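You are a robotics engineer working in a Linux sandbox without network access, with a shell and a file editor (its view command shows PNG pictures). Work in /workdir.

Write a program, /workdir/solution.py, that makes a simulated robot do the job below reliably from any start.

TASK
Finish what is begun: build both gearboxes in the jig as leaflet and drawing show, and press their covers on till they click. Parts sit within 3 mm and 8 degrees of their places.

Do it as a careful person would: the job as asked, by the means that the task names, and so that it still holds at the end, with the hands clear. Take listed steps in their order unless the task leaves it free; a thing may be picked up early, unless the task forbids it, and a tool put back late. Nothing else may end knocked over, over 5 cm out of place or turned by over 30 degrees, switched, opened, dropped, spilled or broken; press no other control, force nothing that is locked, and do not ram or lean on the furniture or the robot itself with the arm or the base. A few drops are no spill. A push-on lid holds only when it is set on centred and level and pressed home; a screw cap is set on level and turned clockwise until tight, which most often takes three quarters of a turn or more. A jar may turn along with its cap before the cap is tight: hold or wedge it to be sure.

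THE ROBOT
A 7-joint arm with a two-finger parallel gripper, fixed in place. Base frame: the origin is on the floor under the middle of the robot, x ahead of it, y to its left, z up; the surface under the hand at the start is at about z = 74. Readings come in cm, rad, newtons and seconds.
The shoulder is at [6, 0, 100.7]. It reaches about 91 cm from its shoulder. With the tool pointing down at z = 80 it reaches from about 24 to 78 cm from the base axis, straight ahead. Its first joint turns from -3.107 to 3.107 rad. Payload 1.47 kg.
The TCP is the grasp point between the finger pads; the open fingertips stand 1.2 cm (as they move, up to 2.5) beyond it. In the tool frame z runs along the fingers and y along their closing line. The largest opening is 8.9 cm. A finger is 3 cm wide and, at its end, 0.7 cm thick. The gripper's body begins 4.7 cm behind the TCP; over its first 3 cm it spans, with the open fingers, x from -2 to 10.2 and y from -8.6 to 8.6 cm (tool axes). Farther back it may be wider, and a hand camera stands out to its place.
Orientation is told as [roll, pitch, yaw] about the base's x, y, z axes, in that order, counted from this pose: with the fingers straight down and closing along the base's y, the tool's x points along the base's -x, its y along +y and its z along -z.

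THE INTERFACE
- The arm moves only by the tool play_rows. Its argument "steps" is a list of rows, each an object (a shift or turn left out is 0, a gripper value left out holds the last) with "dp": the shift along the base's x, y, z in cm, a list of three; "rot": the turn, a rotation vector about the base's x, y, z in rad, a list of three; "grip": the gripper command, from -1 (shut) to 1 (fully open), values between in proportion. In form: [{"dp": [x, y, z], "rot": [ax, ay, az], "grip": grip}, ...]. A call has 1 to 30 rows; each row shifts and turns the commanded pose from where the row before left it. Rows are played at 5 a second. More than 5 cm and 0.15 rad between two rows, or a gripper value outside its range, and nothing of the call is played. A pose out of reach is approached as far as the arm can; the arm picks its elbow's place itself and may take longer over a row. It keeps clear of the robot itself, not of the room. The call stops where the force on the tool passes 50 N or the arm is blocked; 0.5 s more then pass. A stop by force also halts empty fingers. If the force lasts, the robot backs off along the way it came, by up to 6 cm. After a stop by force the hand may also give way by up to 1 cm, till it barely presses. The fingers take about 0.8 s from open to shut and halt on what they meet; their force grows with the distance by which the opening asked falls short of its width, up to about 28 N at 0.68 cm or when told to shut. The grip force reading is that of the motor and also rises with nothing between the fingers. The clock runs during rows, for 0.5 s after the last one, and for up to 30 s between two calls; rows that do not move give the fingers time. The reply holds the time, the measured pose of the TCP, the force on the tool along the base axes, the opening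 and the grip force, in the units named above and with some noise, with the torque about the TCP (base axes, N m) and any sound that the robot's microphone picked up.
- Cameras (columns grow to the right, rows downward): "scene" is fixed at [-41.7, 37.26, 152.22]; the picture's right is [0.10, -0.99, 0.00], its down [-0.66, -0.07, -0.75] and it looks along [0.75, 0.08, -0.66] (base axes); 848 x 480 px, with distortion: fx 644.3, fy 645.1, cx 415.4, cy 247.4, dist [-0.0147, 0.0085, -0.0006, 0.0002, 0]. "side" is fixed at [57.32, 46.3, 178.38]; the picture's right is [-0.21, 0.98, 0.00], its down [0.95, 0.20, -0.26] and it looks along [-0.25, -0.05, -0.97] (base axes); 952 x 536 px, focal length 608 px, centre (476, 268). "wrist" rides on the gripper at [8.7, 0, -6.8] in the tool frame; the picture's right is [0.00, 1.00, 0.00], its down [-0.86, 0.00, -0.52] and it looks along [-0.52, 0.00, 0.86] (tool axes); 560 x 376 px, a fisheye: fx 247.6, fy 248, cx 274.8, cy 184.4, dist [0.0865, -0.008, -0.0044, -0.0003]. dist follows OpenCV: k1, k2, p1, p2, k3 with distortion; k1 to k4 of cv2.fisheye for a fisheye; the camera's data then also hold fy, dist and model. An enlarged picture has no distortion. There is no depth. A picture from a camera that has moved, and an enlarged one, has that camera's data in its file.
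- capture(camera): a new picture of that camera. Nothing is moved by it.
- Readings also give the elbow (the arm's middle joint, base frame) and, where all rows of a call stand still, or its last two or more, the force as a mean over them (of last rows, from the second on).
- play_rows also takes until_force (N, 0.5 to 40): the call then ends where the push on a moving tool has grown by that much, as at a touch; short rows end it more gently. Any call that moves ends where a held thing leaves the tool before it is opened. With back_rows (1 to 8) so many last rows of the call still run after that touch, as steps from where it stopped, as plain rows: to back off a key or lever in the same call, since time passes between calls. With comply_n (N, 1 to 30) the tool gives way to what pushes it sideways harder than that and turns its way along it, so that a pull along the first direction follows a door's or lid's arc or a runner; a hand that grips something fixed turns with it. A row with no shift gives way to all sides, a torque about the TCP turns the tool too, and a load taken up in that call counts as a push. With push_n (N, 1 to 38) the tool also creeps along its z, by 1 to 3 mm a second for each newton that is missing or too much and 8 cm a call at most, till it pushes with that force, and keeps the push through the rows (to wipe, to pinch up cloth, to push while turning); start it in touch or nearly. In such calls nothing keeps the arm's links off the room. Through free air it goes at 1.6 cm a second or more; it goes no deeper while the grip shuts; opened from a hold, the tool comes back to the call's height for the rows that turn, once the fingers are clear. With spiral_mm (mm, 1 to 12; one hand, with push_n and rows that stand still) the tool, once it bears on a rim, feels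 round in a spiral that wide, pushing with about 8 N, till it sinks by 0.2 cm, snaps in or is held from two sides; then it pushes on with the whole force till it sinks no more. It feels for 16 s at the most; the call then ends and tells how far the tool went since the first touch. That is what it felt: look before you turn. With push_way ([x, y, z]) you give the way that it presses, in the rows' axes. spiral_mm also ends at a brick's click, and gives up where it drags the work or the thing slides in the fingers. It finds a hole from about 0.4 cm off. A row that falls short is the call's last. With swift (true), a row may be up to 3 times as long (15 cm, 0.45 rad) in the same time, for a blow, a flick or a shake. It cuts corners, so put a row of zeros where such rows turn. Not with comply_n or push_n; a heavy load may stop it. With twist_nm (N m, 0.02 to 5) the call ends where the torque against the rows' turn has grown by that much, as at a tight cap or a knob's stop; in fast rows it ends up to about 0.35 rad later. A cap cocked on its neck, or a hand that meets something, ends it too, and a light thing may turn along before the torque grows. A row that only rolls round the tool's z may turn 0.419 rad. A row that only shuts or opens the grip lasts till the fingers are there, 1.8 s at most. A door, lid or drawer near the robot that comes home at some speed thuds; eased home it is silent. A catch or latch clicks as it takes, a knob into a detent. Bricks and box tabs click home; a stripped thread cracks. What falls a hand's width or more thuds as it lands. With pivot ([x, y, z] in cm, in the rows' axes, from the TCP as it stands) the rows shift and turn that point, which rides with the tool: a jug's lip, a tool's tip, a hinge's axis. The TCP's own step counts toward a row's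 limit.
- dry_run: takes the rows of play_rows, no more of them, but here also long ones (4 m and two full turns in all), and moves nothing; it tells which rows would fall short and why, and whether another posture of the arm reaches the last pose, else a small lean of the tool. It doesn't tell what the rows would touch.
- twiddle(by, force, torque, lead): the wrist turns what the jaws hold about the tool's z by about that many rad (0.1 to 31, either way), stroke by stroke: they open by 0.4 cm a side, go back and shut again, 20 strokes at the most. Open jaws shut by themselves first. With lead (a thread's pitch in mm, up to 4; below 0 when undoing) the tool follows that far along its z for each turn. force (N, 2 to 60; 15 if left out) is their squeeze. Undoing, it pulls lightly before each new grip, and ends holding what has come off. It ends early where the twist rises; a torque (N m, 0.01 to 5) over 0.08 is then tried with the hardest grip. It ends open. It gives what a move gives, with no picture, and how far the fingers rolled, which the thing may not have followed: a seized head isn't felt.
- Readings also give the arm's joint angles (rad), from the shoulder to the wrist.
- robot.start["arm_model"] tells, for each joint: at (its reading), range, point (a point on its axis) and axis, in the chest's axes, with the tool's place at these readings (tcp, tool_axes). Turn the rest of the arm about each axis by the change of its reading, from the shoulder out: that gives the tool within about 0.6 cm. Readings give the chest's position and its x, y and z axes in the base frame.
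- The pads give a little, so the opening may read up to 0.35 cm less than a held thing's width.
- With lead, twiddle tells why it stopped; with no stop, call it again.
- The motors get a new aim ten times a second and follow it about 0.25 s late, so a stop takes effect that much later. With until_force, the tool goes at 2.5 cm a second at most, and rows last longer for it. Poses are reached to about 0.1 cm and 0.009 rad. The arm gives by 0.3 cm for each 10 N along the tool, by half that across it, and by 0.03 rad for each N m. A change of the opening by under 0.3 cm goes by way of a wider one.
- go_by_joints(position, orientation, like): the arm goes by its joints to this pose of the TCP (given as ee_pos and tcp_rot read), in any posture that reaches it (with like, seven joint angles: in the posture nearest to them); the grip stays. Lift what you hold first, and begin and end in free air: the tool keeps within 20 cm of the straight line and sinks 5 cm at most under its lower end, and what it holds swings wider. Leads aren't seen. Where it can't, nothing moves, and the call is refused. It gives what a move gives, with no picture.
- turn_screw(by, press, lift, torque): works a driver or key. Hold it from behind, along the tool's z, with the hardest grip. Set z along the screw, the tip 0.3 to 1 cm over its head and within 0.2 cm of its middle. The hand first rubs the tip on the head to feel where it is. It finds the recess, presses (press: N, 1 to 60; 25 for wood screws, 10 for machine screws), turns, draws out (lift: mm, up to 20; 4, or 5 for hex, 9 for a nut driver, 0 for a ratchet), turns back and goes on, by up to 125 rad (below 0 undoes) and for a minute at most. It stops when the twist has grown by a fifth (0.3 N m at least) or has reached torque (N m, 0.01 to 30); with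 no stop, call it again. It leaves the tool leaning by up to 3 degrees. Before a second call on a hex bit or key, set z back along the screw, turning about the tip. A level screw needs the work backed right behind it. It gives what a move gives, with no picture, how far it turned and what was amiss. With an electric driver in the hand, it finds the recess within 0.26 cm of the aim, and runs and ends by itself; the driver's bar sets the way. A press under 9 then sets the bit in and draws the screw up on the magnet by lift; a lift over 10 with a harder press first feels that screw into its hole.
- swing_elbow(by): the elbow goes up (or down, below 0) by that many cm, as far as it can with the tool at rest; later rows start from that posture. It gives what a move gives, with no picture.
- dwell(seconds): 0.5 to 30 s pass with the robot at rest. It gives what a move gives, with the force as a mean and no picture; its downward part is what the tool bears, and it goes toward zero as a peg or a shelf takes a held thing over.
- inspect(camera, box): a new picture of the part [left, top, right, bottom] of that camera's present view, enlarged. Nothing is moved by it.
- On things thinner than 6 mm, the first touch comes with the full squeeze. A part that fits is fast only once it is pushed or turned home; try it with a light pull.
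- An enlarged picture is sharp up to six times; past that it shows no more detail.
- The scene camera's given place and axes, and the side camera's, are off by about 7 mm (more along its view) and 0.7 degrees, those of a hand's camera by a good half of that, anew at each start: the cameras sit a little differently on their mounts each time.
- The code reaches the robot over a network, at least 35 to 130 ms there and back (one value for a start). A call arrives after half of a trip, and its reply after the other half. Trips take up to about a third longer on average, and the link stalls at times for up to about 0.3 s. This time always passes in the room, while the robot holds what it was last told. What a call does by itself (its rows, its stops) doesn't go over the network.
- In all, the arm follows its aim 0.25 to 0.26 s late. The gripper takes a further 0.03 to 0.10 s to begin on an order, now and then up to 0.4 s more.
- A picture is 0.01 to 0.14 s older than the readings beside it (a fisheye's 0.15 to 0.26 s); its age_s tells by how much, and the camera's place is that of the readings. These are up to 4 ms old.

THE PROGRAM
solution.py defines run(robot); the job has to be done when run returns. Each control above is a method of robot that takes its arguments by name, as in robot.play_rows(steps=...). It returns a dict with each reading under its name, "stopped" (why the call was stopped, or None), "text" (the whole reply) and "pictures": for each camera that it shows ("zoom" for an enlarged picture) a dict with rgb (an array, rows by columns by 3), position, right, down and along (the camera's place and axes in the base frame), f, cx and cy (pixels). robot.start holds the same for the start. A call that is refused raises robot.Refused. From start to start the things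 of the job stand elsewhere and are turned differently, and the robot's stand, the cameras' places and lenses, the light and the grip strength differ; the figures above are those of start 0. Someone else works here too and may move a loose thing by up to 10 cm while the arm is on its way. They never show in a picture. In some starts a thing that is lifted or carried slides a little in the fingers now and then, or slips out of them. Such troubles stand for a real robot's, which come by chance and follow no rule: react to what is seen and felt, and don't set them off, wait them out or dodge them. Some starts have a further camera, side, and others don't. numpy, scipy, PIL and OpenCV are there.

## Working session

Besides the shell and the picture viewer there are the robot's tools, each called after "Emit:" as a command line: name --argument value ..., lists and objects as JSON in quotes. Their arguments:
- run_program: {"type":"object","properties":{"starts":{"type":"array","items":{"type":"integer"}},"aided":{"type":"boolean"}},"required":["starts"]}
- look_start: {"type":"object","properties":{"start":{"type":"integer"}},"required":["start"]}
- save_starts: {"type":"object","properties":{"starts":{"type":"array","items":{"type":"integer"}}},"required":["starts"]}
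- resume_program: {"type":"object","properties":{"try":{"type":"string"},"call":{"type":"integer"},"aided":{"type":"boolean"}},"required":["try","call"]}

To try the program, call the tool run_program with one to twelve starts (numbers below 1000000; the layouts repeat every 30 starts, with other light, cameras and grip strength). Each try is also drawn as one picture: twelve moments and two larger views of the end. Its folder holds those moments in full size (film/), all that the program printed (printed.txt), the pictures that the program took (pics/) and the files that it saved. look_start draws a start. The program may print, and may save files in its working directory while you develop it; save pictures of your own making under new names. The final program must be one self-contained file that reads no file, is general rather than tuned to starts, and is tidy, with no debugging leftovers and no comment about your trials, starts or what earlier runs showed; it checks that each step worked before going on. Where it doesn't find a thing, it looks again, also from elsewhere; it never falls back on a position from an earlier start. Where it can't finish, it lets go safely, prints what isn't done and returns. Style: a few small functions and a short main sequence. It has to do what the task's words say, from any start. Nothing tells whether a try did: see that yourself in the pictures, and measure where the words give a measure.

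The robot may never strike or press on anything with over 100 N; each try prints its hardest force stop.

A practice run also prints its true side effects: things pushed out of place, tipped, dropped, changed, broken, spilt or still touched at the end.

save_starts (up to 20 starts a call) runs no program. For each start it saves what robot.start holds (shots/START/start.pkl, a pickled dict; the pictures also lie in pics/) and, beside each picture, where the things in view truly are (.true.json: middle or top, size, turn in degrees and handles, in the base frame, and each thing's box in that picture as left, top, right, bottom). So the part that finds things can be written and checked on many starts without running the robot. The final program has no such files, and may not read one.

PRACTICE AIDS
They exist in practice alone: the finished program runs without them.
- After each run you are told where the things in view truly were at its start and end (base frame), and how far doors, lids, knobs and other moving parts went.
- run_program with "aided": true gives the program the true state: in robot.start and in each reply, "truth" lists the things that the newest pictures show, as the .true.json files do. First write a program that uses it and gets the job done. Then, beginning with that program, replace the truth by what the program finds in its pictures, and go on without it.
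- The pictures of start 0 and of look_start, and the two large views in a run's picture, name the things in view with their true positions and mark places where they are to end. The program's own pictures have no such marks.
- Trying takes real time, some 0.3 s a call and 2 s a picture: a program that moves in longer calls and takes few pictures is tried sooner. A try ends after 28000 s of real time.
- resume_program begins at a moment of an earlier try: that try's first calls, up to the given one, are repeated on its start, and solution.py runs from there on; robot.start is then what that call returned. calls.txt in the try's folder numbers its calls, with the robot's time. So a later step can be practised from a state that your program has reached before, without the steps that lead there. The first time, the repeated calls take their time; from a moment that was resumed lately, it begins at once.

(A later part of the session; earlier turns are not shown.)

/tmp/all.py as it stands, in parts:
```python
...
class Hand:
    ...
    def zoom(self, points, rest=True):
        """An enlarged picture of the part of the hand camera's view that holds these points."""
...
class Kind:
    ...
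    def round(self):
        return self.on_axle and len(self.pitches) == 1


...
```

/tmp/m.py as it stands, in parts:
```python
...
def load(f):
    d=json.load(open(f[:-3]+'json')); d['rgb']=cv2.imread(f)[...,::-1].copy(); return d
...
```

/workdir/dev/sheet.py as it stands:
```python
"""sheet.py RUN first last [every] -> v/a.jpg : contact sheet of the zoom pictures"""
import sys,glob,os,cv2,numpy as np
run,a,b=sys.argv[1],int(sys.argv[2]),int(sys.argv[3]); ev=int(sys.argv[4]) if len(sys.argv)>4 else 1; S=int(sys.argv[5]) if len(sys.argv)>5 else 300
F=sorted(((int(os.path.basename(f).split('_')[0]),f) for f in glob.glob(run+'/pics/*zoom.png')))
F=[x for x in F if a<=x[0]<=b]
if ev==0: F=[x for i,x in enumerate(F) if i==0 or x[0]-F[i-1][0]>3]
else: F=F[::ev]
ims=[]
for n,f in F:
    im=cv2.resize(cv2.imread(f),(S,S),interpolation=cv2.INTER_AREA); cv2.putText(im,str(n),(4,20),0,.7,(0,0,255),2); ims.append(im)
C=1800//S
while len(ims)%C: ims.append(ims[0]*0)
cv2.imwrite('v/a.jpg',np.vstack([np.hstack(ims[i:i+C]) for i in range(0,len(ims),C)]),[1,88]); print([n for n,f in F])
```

```bash
cd /workdir && for s in 112 113 114 115 116 118 119 120 121 122 123; do python3 dev/sheet.py runs/046_start$s 80 1200 0 150 >/dev/null; cp v/a.jpg v/s$s.jpg; echo $s $(wc -l < runs/046_start$s/calls.txt) $(ls runs/046_start$s/pics/*zoom.png | wc -l); done
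python3 - <<'E'
import cv2,numpy as np
for name,ss in (('A',(121,123,112)),('B',(116,113,114,115)),('C',(118,119,120,122))):
    ims=[]
    for s in ss:
        im=cv2.imread(f'/workdir/v/s{s}.jpg'); bar=np.full((26,im.shape[1],3),255,np.uint8); cv2.putText(bar,f'start {s}',(4,20),0,.7,(0,0,0),2); ims+=[bar,im]
    out=np.vstack(ims); print(name,out.shape); cv2.imwrite(f'/workdir/v/g{name}.jpg',out,[1,90])
E
```

```text
112 849 127
113 716 110
114 711 113
115 734 111
116 822 125
118 749 119
119 770 113
120 759 113
121 890 135
122 774 120
123 861 117
A (1578, 1800, 3)
B (1904, 1800, 3)
C (1904, 1800, 3)
```

View /workdir/v/gA.jpg

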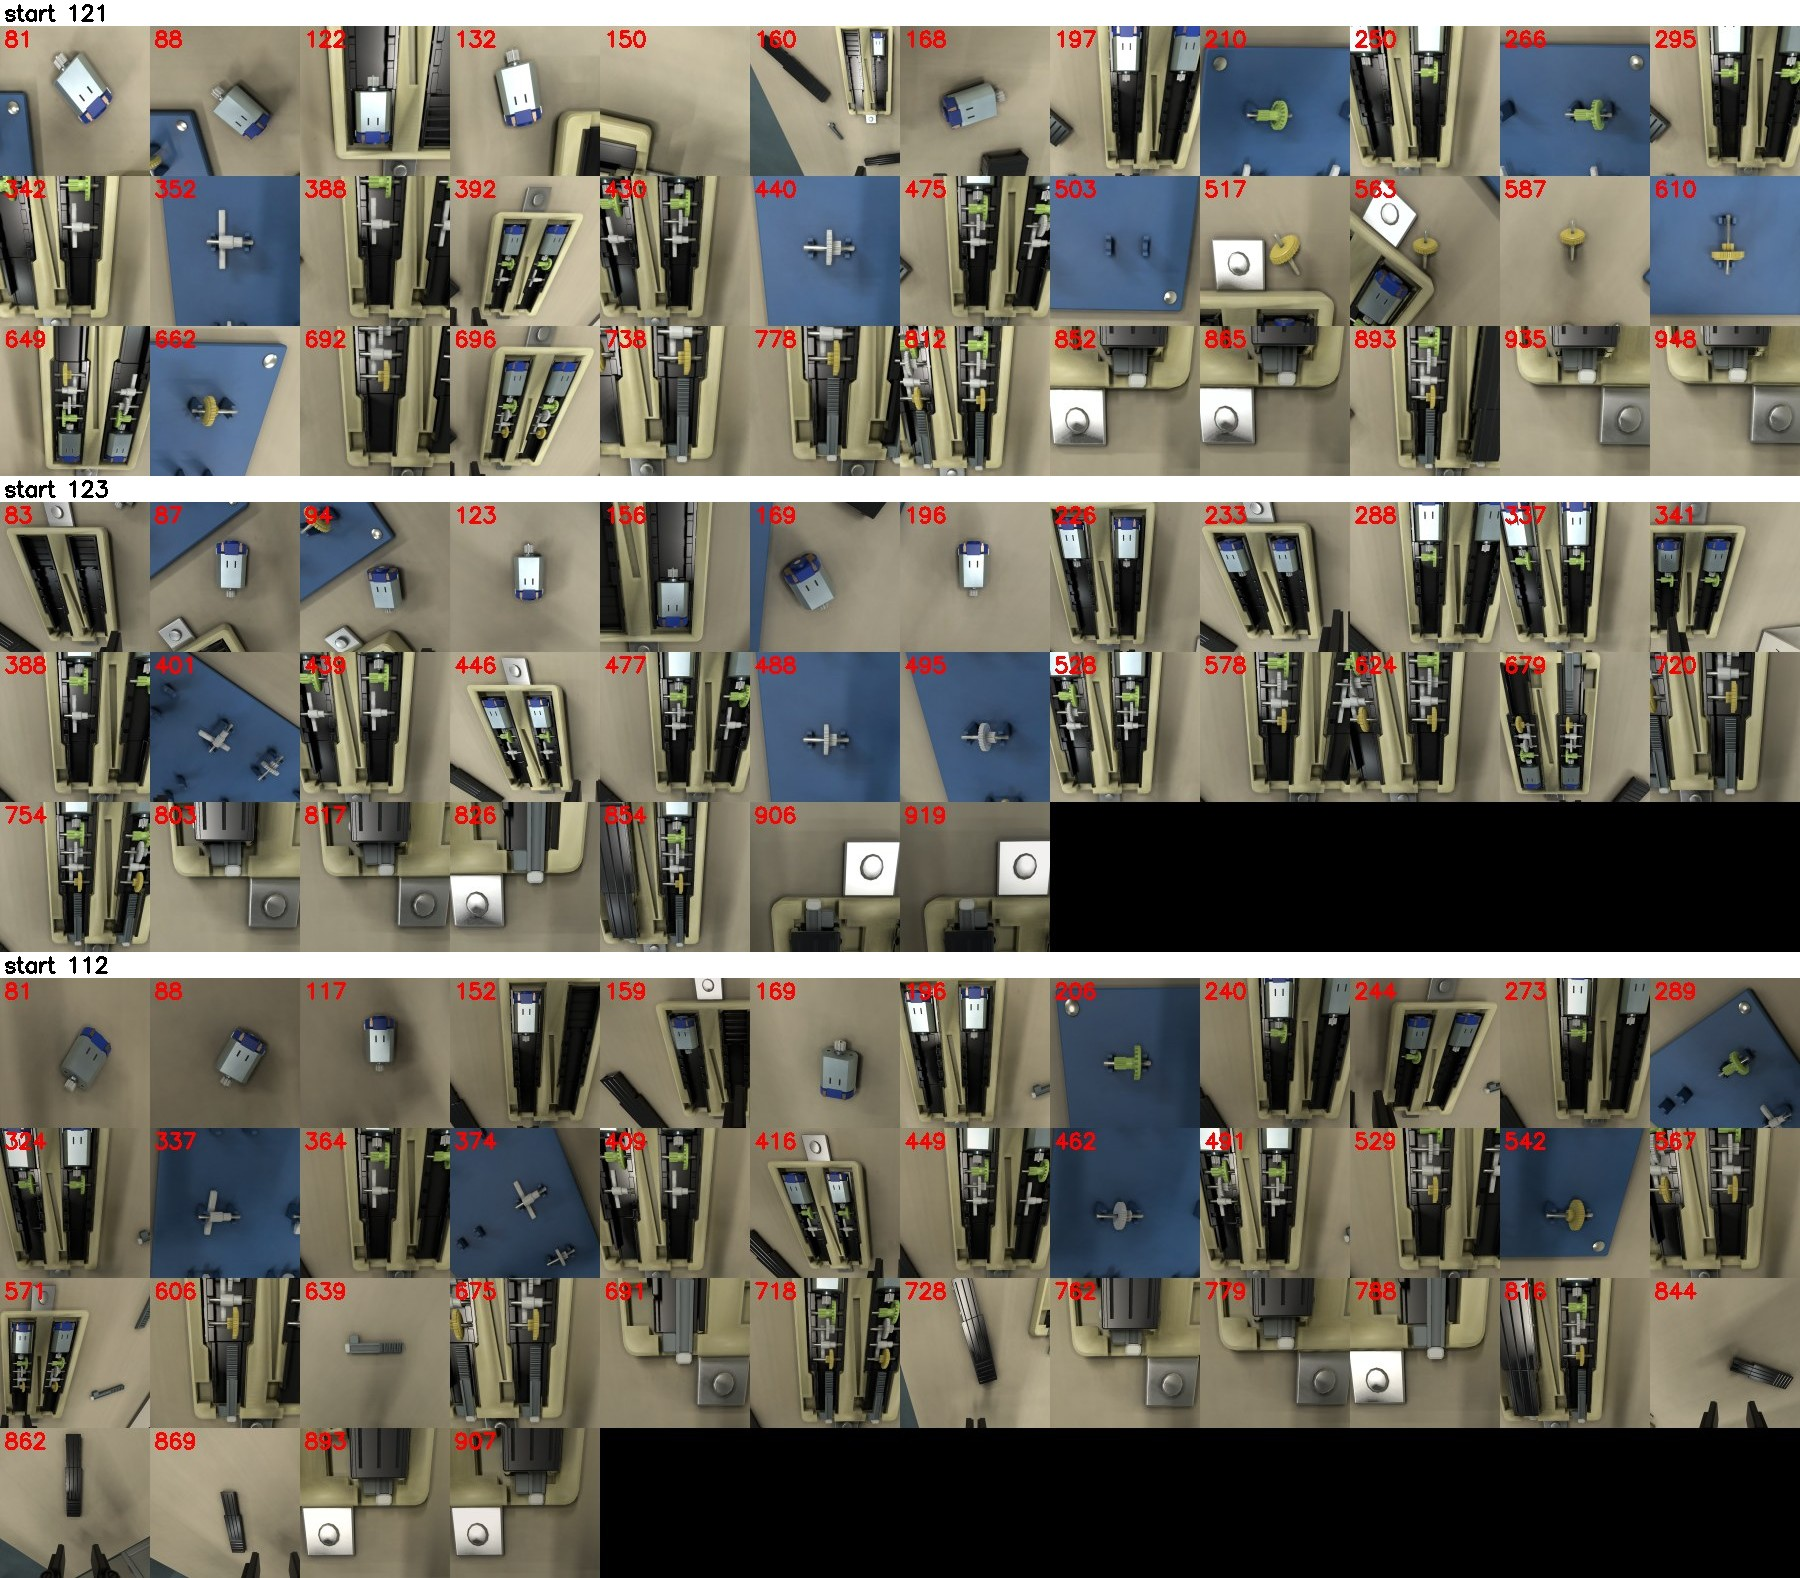

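View /workdir/v/gB.jpg

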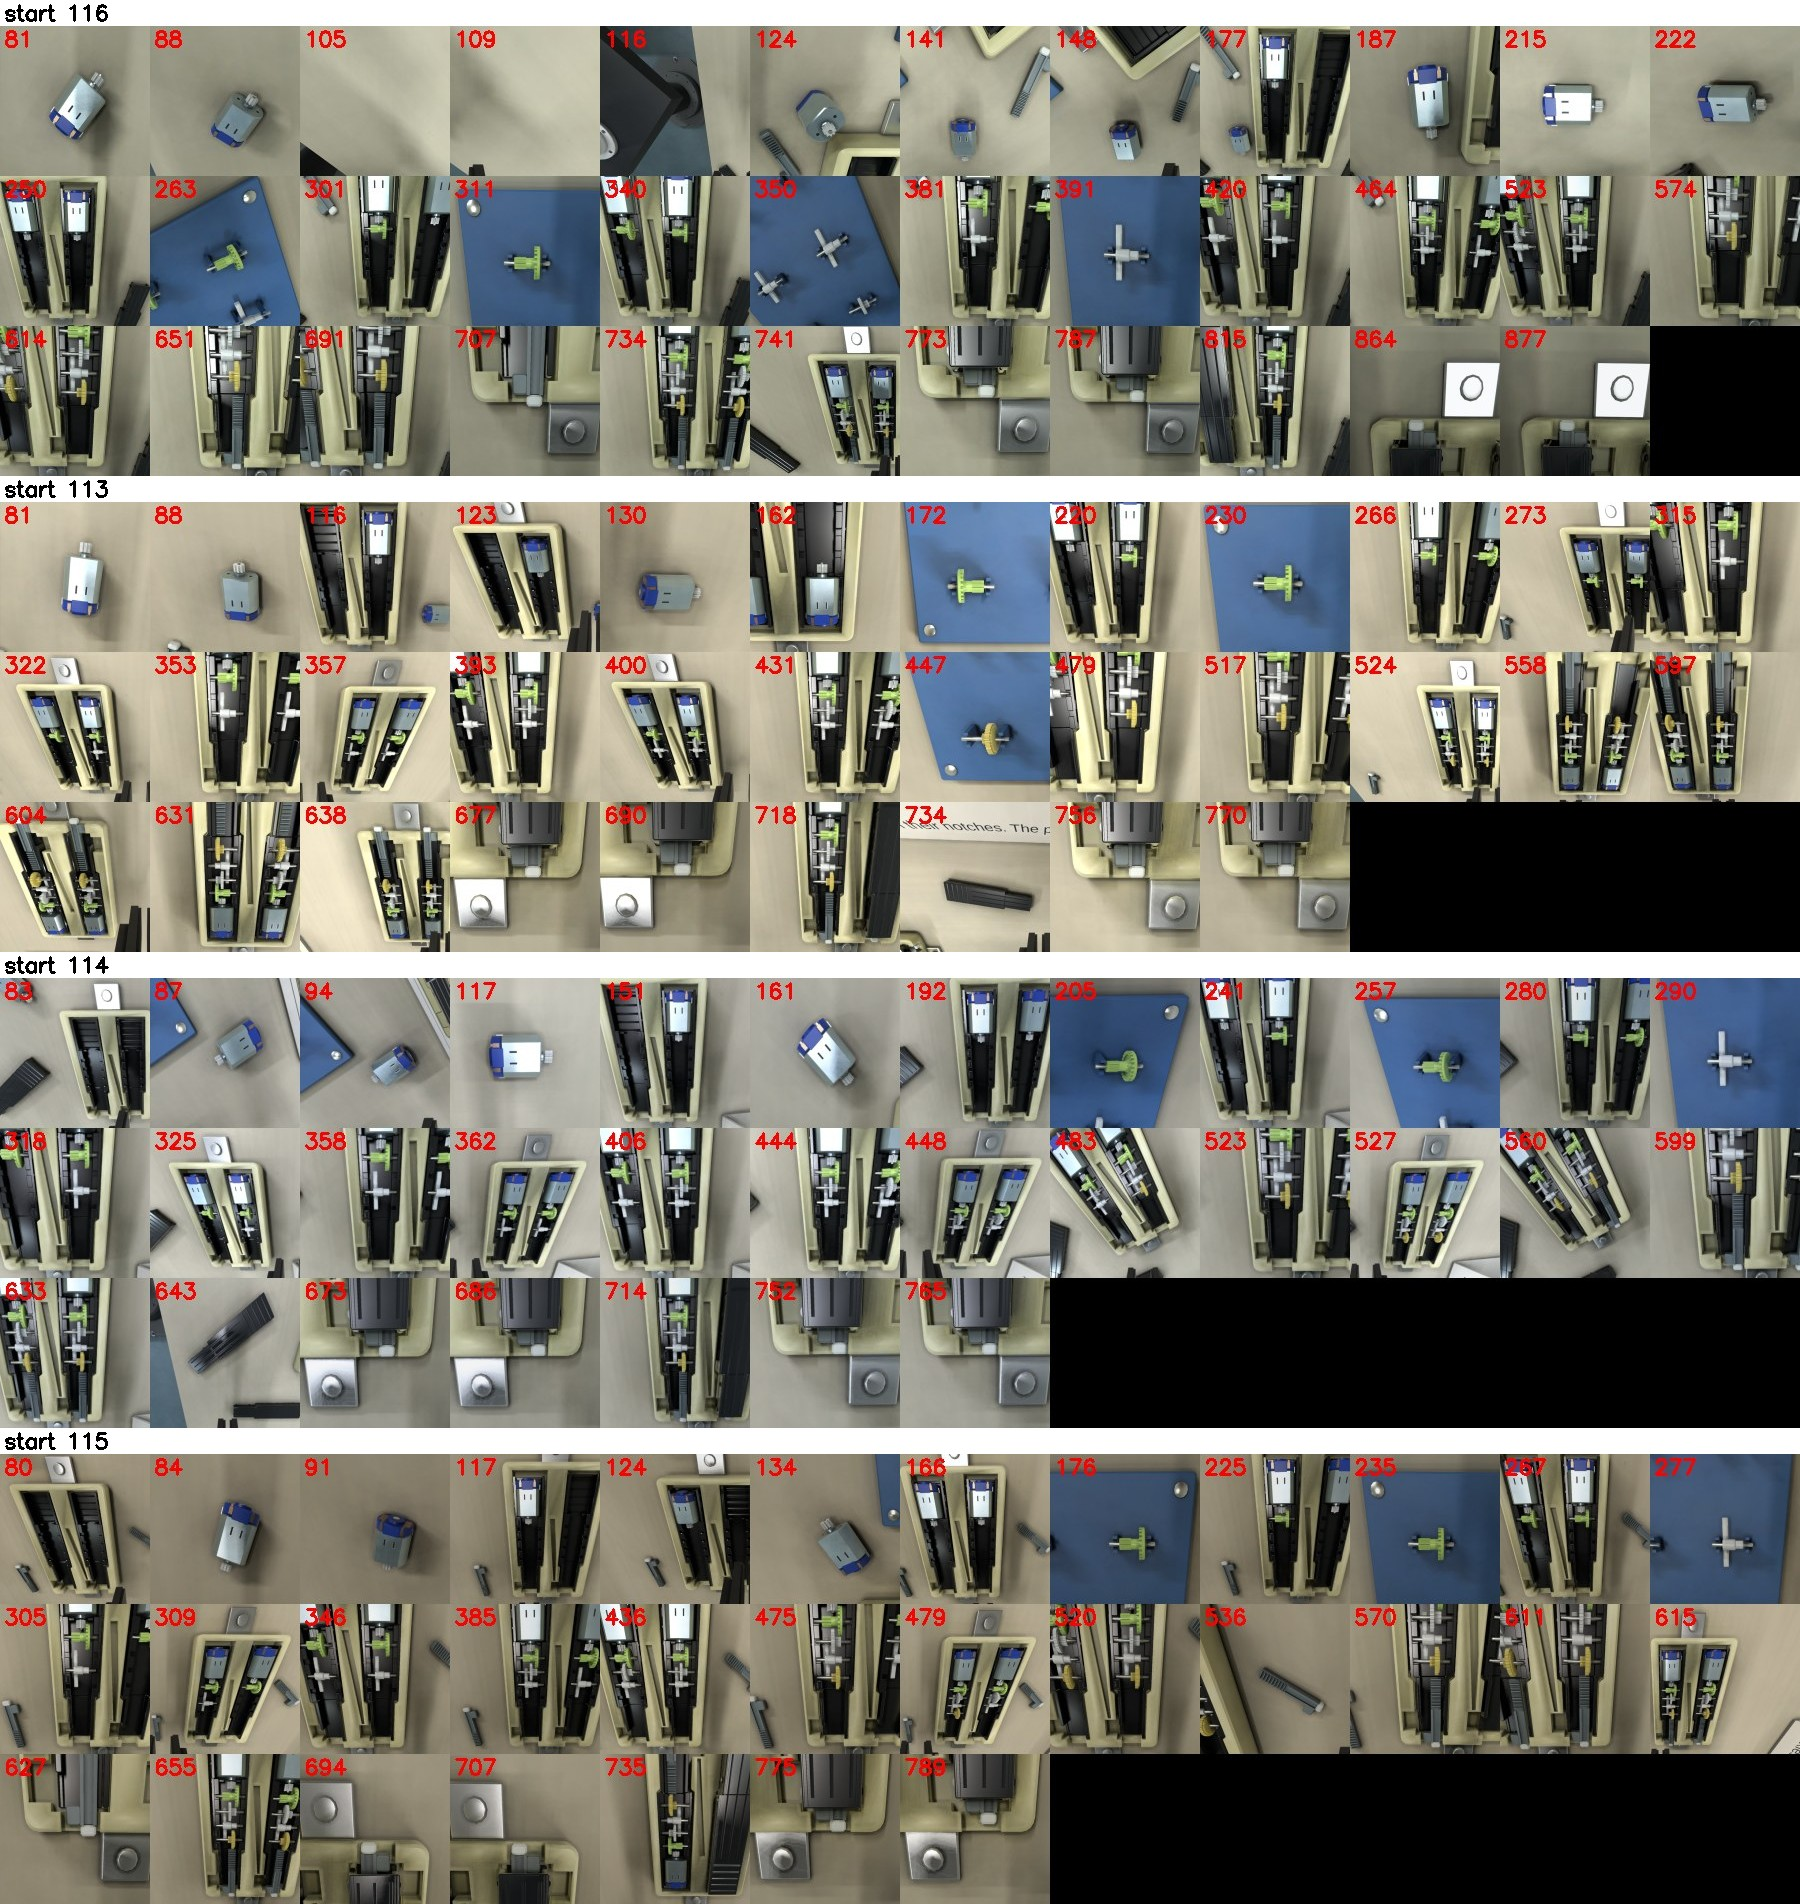

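View /workdir/v/gC.jpg

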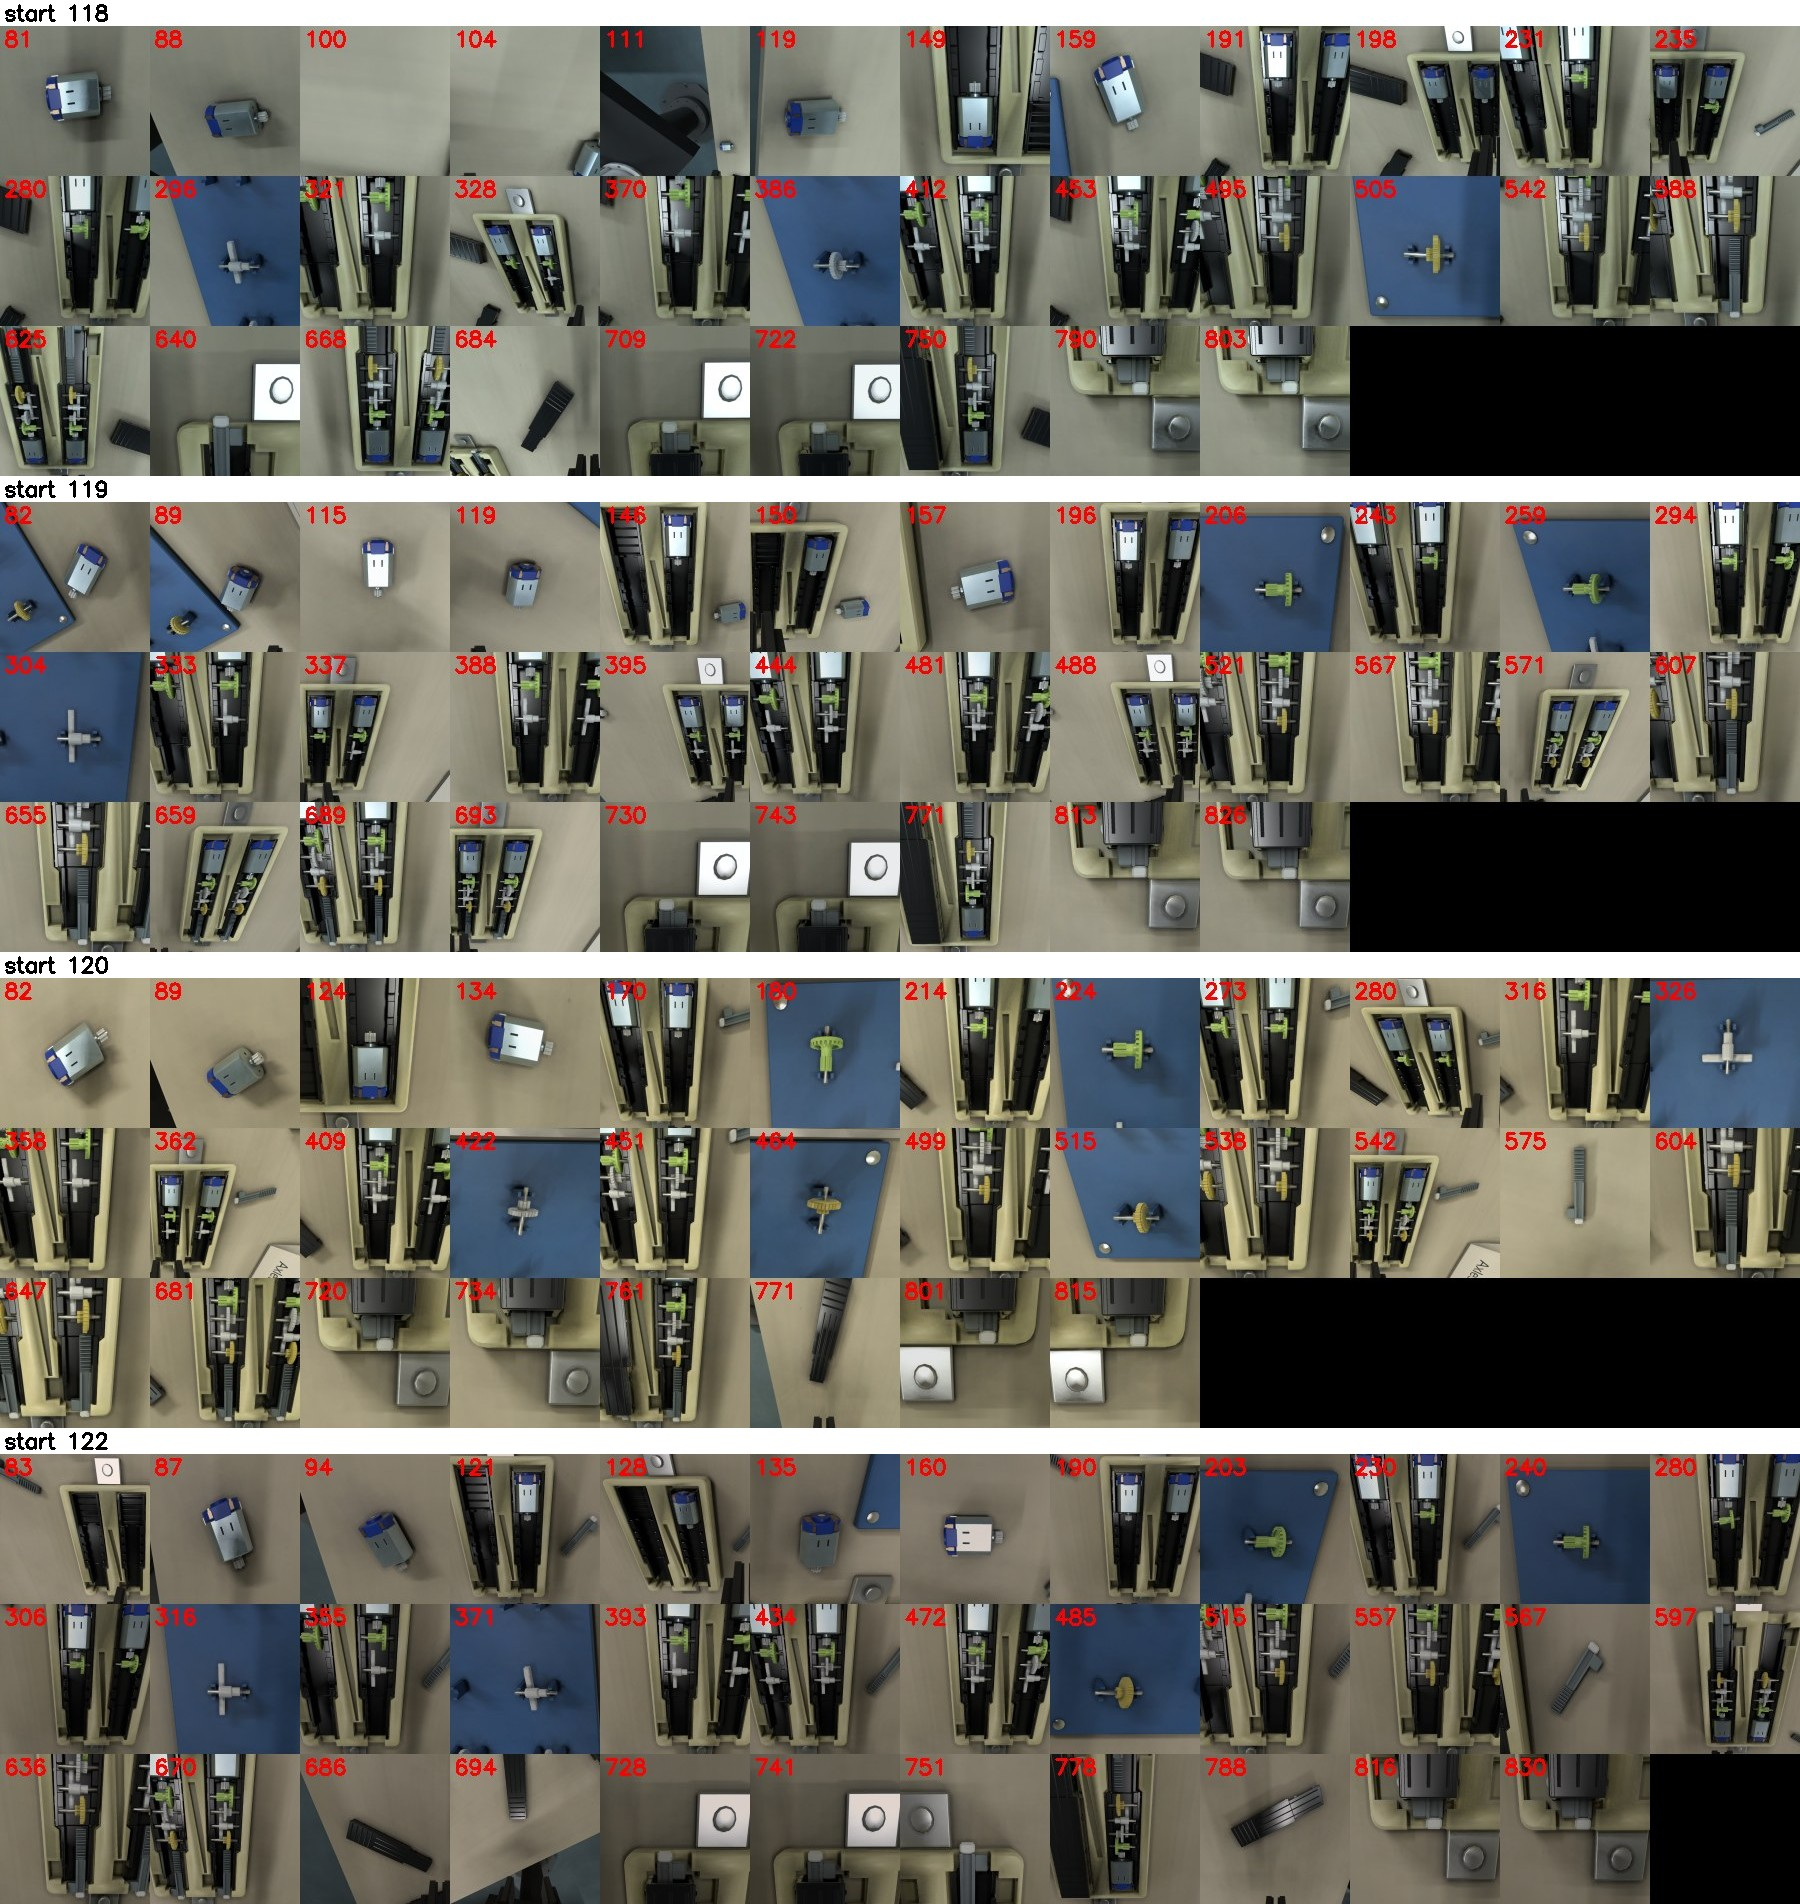

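```bash
cd /workdir && python3 dev/sheet.py runs/046_start112 815 875 1 180 && cp v/a.jpg v/t1.jpg && python3 dev/sheet.py runs/046_start122 668 730 1 180 && cp v/a.jpg v/t2.jpg && python3 - <<'E'
import cv2,numpy as np,glob,json,os
cv2.imwrite('v/a.jpg',np.vstack([cv2.imread('v/t1.jpg'),cv2.imread('v/t2.jpg')]),[1,90])
# pictures taken from sweep height after the first survey
for s in range(112,124):
    out=[]
    for f in sorted(glob.glob(f'runs/046_start{s}/pics/*zoom.json'),key=lambda f:int(os.path.basename(f).split('_')[0])):
        n=int(os.path.basename(f).split('_')[0]); d=json.load(open(f))
        z=d['position'][2]
        if n>84 and z>97: out.append((n,round(z)))
    print(s,out)
E
grep -il "thud\|left the tool\|leaves" runs/046_start*/calls.txt; sed -n 100,110p runs/046_start116/calls.txt | cut -c1-200
```

```text
[816, 819, 822, 825, 828, 831, 844, 847, 850, 862, 865, 869]
[670, 673, 676, 679, 682, 686, 694, 697, 700, 728]
112 []
113 []
114 []
115 []
116 [(116, 101), (117, 101)]
117 [(220, 101), (221, 101), (224, 101), (225, 101), (228, 101), (229, 101), (232, 101), (233, 101), (237, 101), (238, 101)]
118 [(111, 101), (112, 101)]
119 []
120 []
121 [(160, 101), (161, 101), (512, 101), (513, 101)]
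122 []
123 []
100 161.8 s inspect
101 163.0 s play_rows
102 164.6 s dwell
103 164.6 s inspect
104 166.0 s play_rows
105 167.5 s dwell
106 167.6 s inspect
107 184.1 s play_rows
108 185.1 s play_rows
109 186.9 s play_rows
110 188.3 s play_rows
```

View /workdir/v/a.jpg

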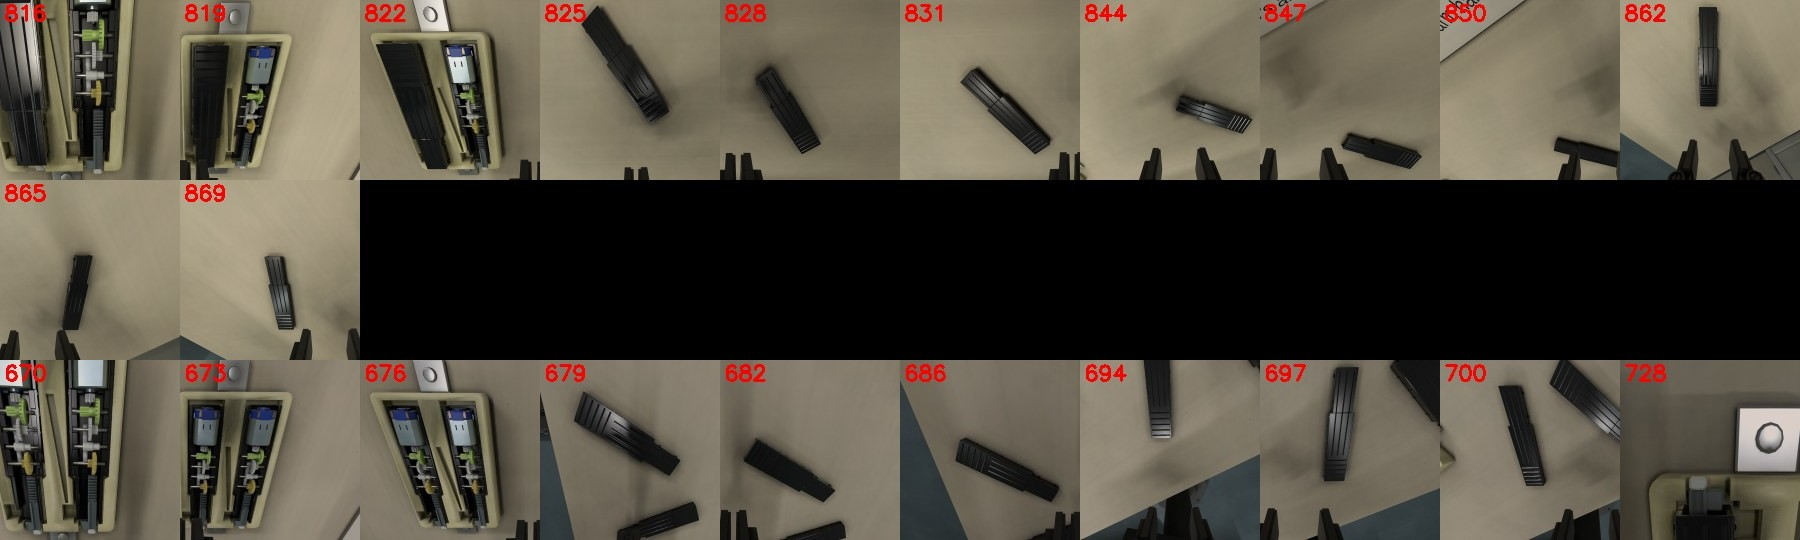

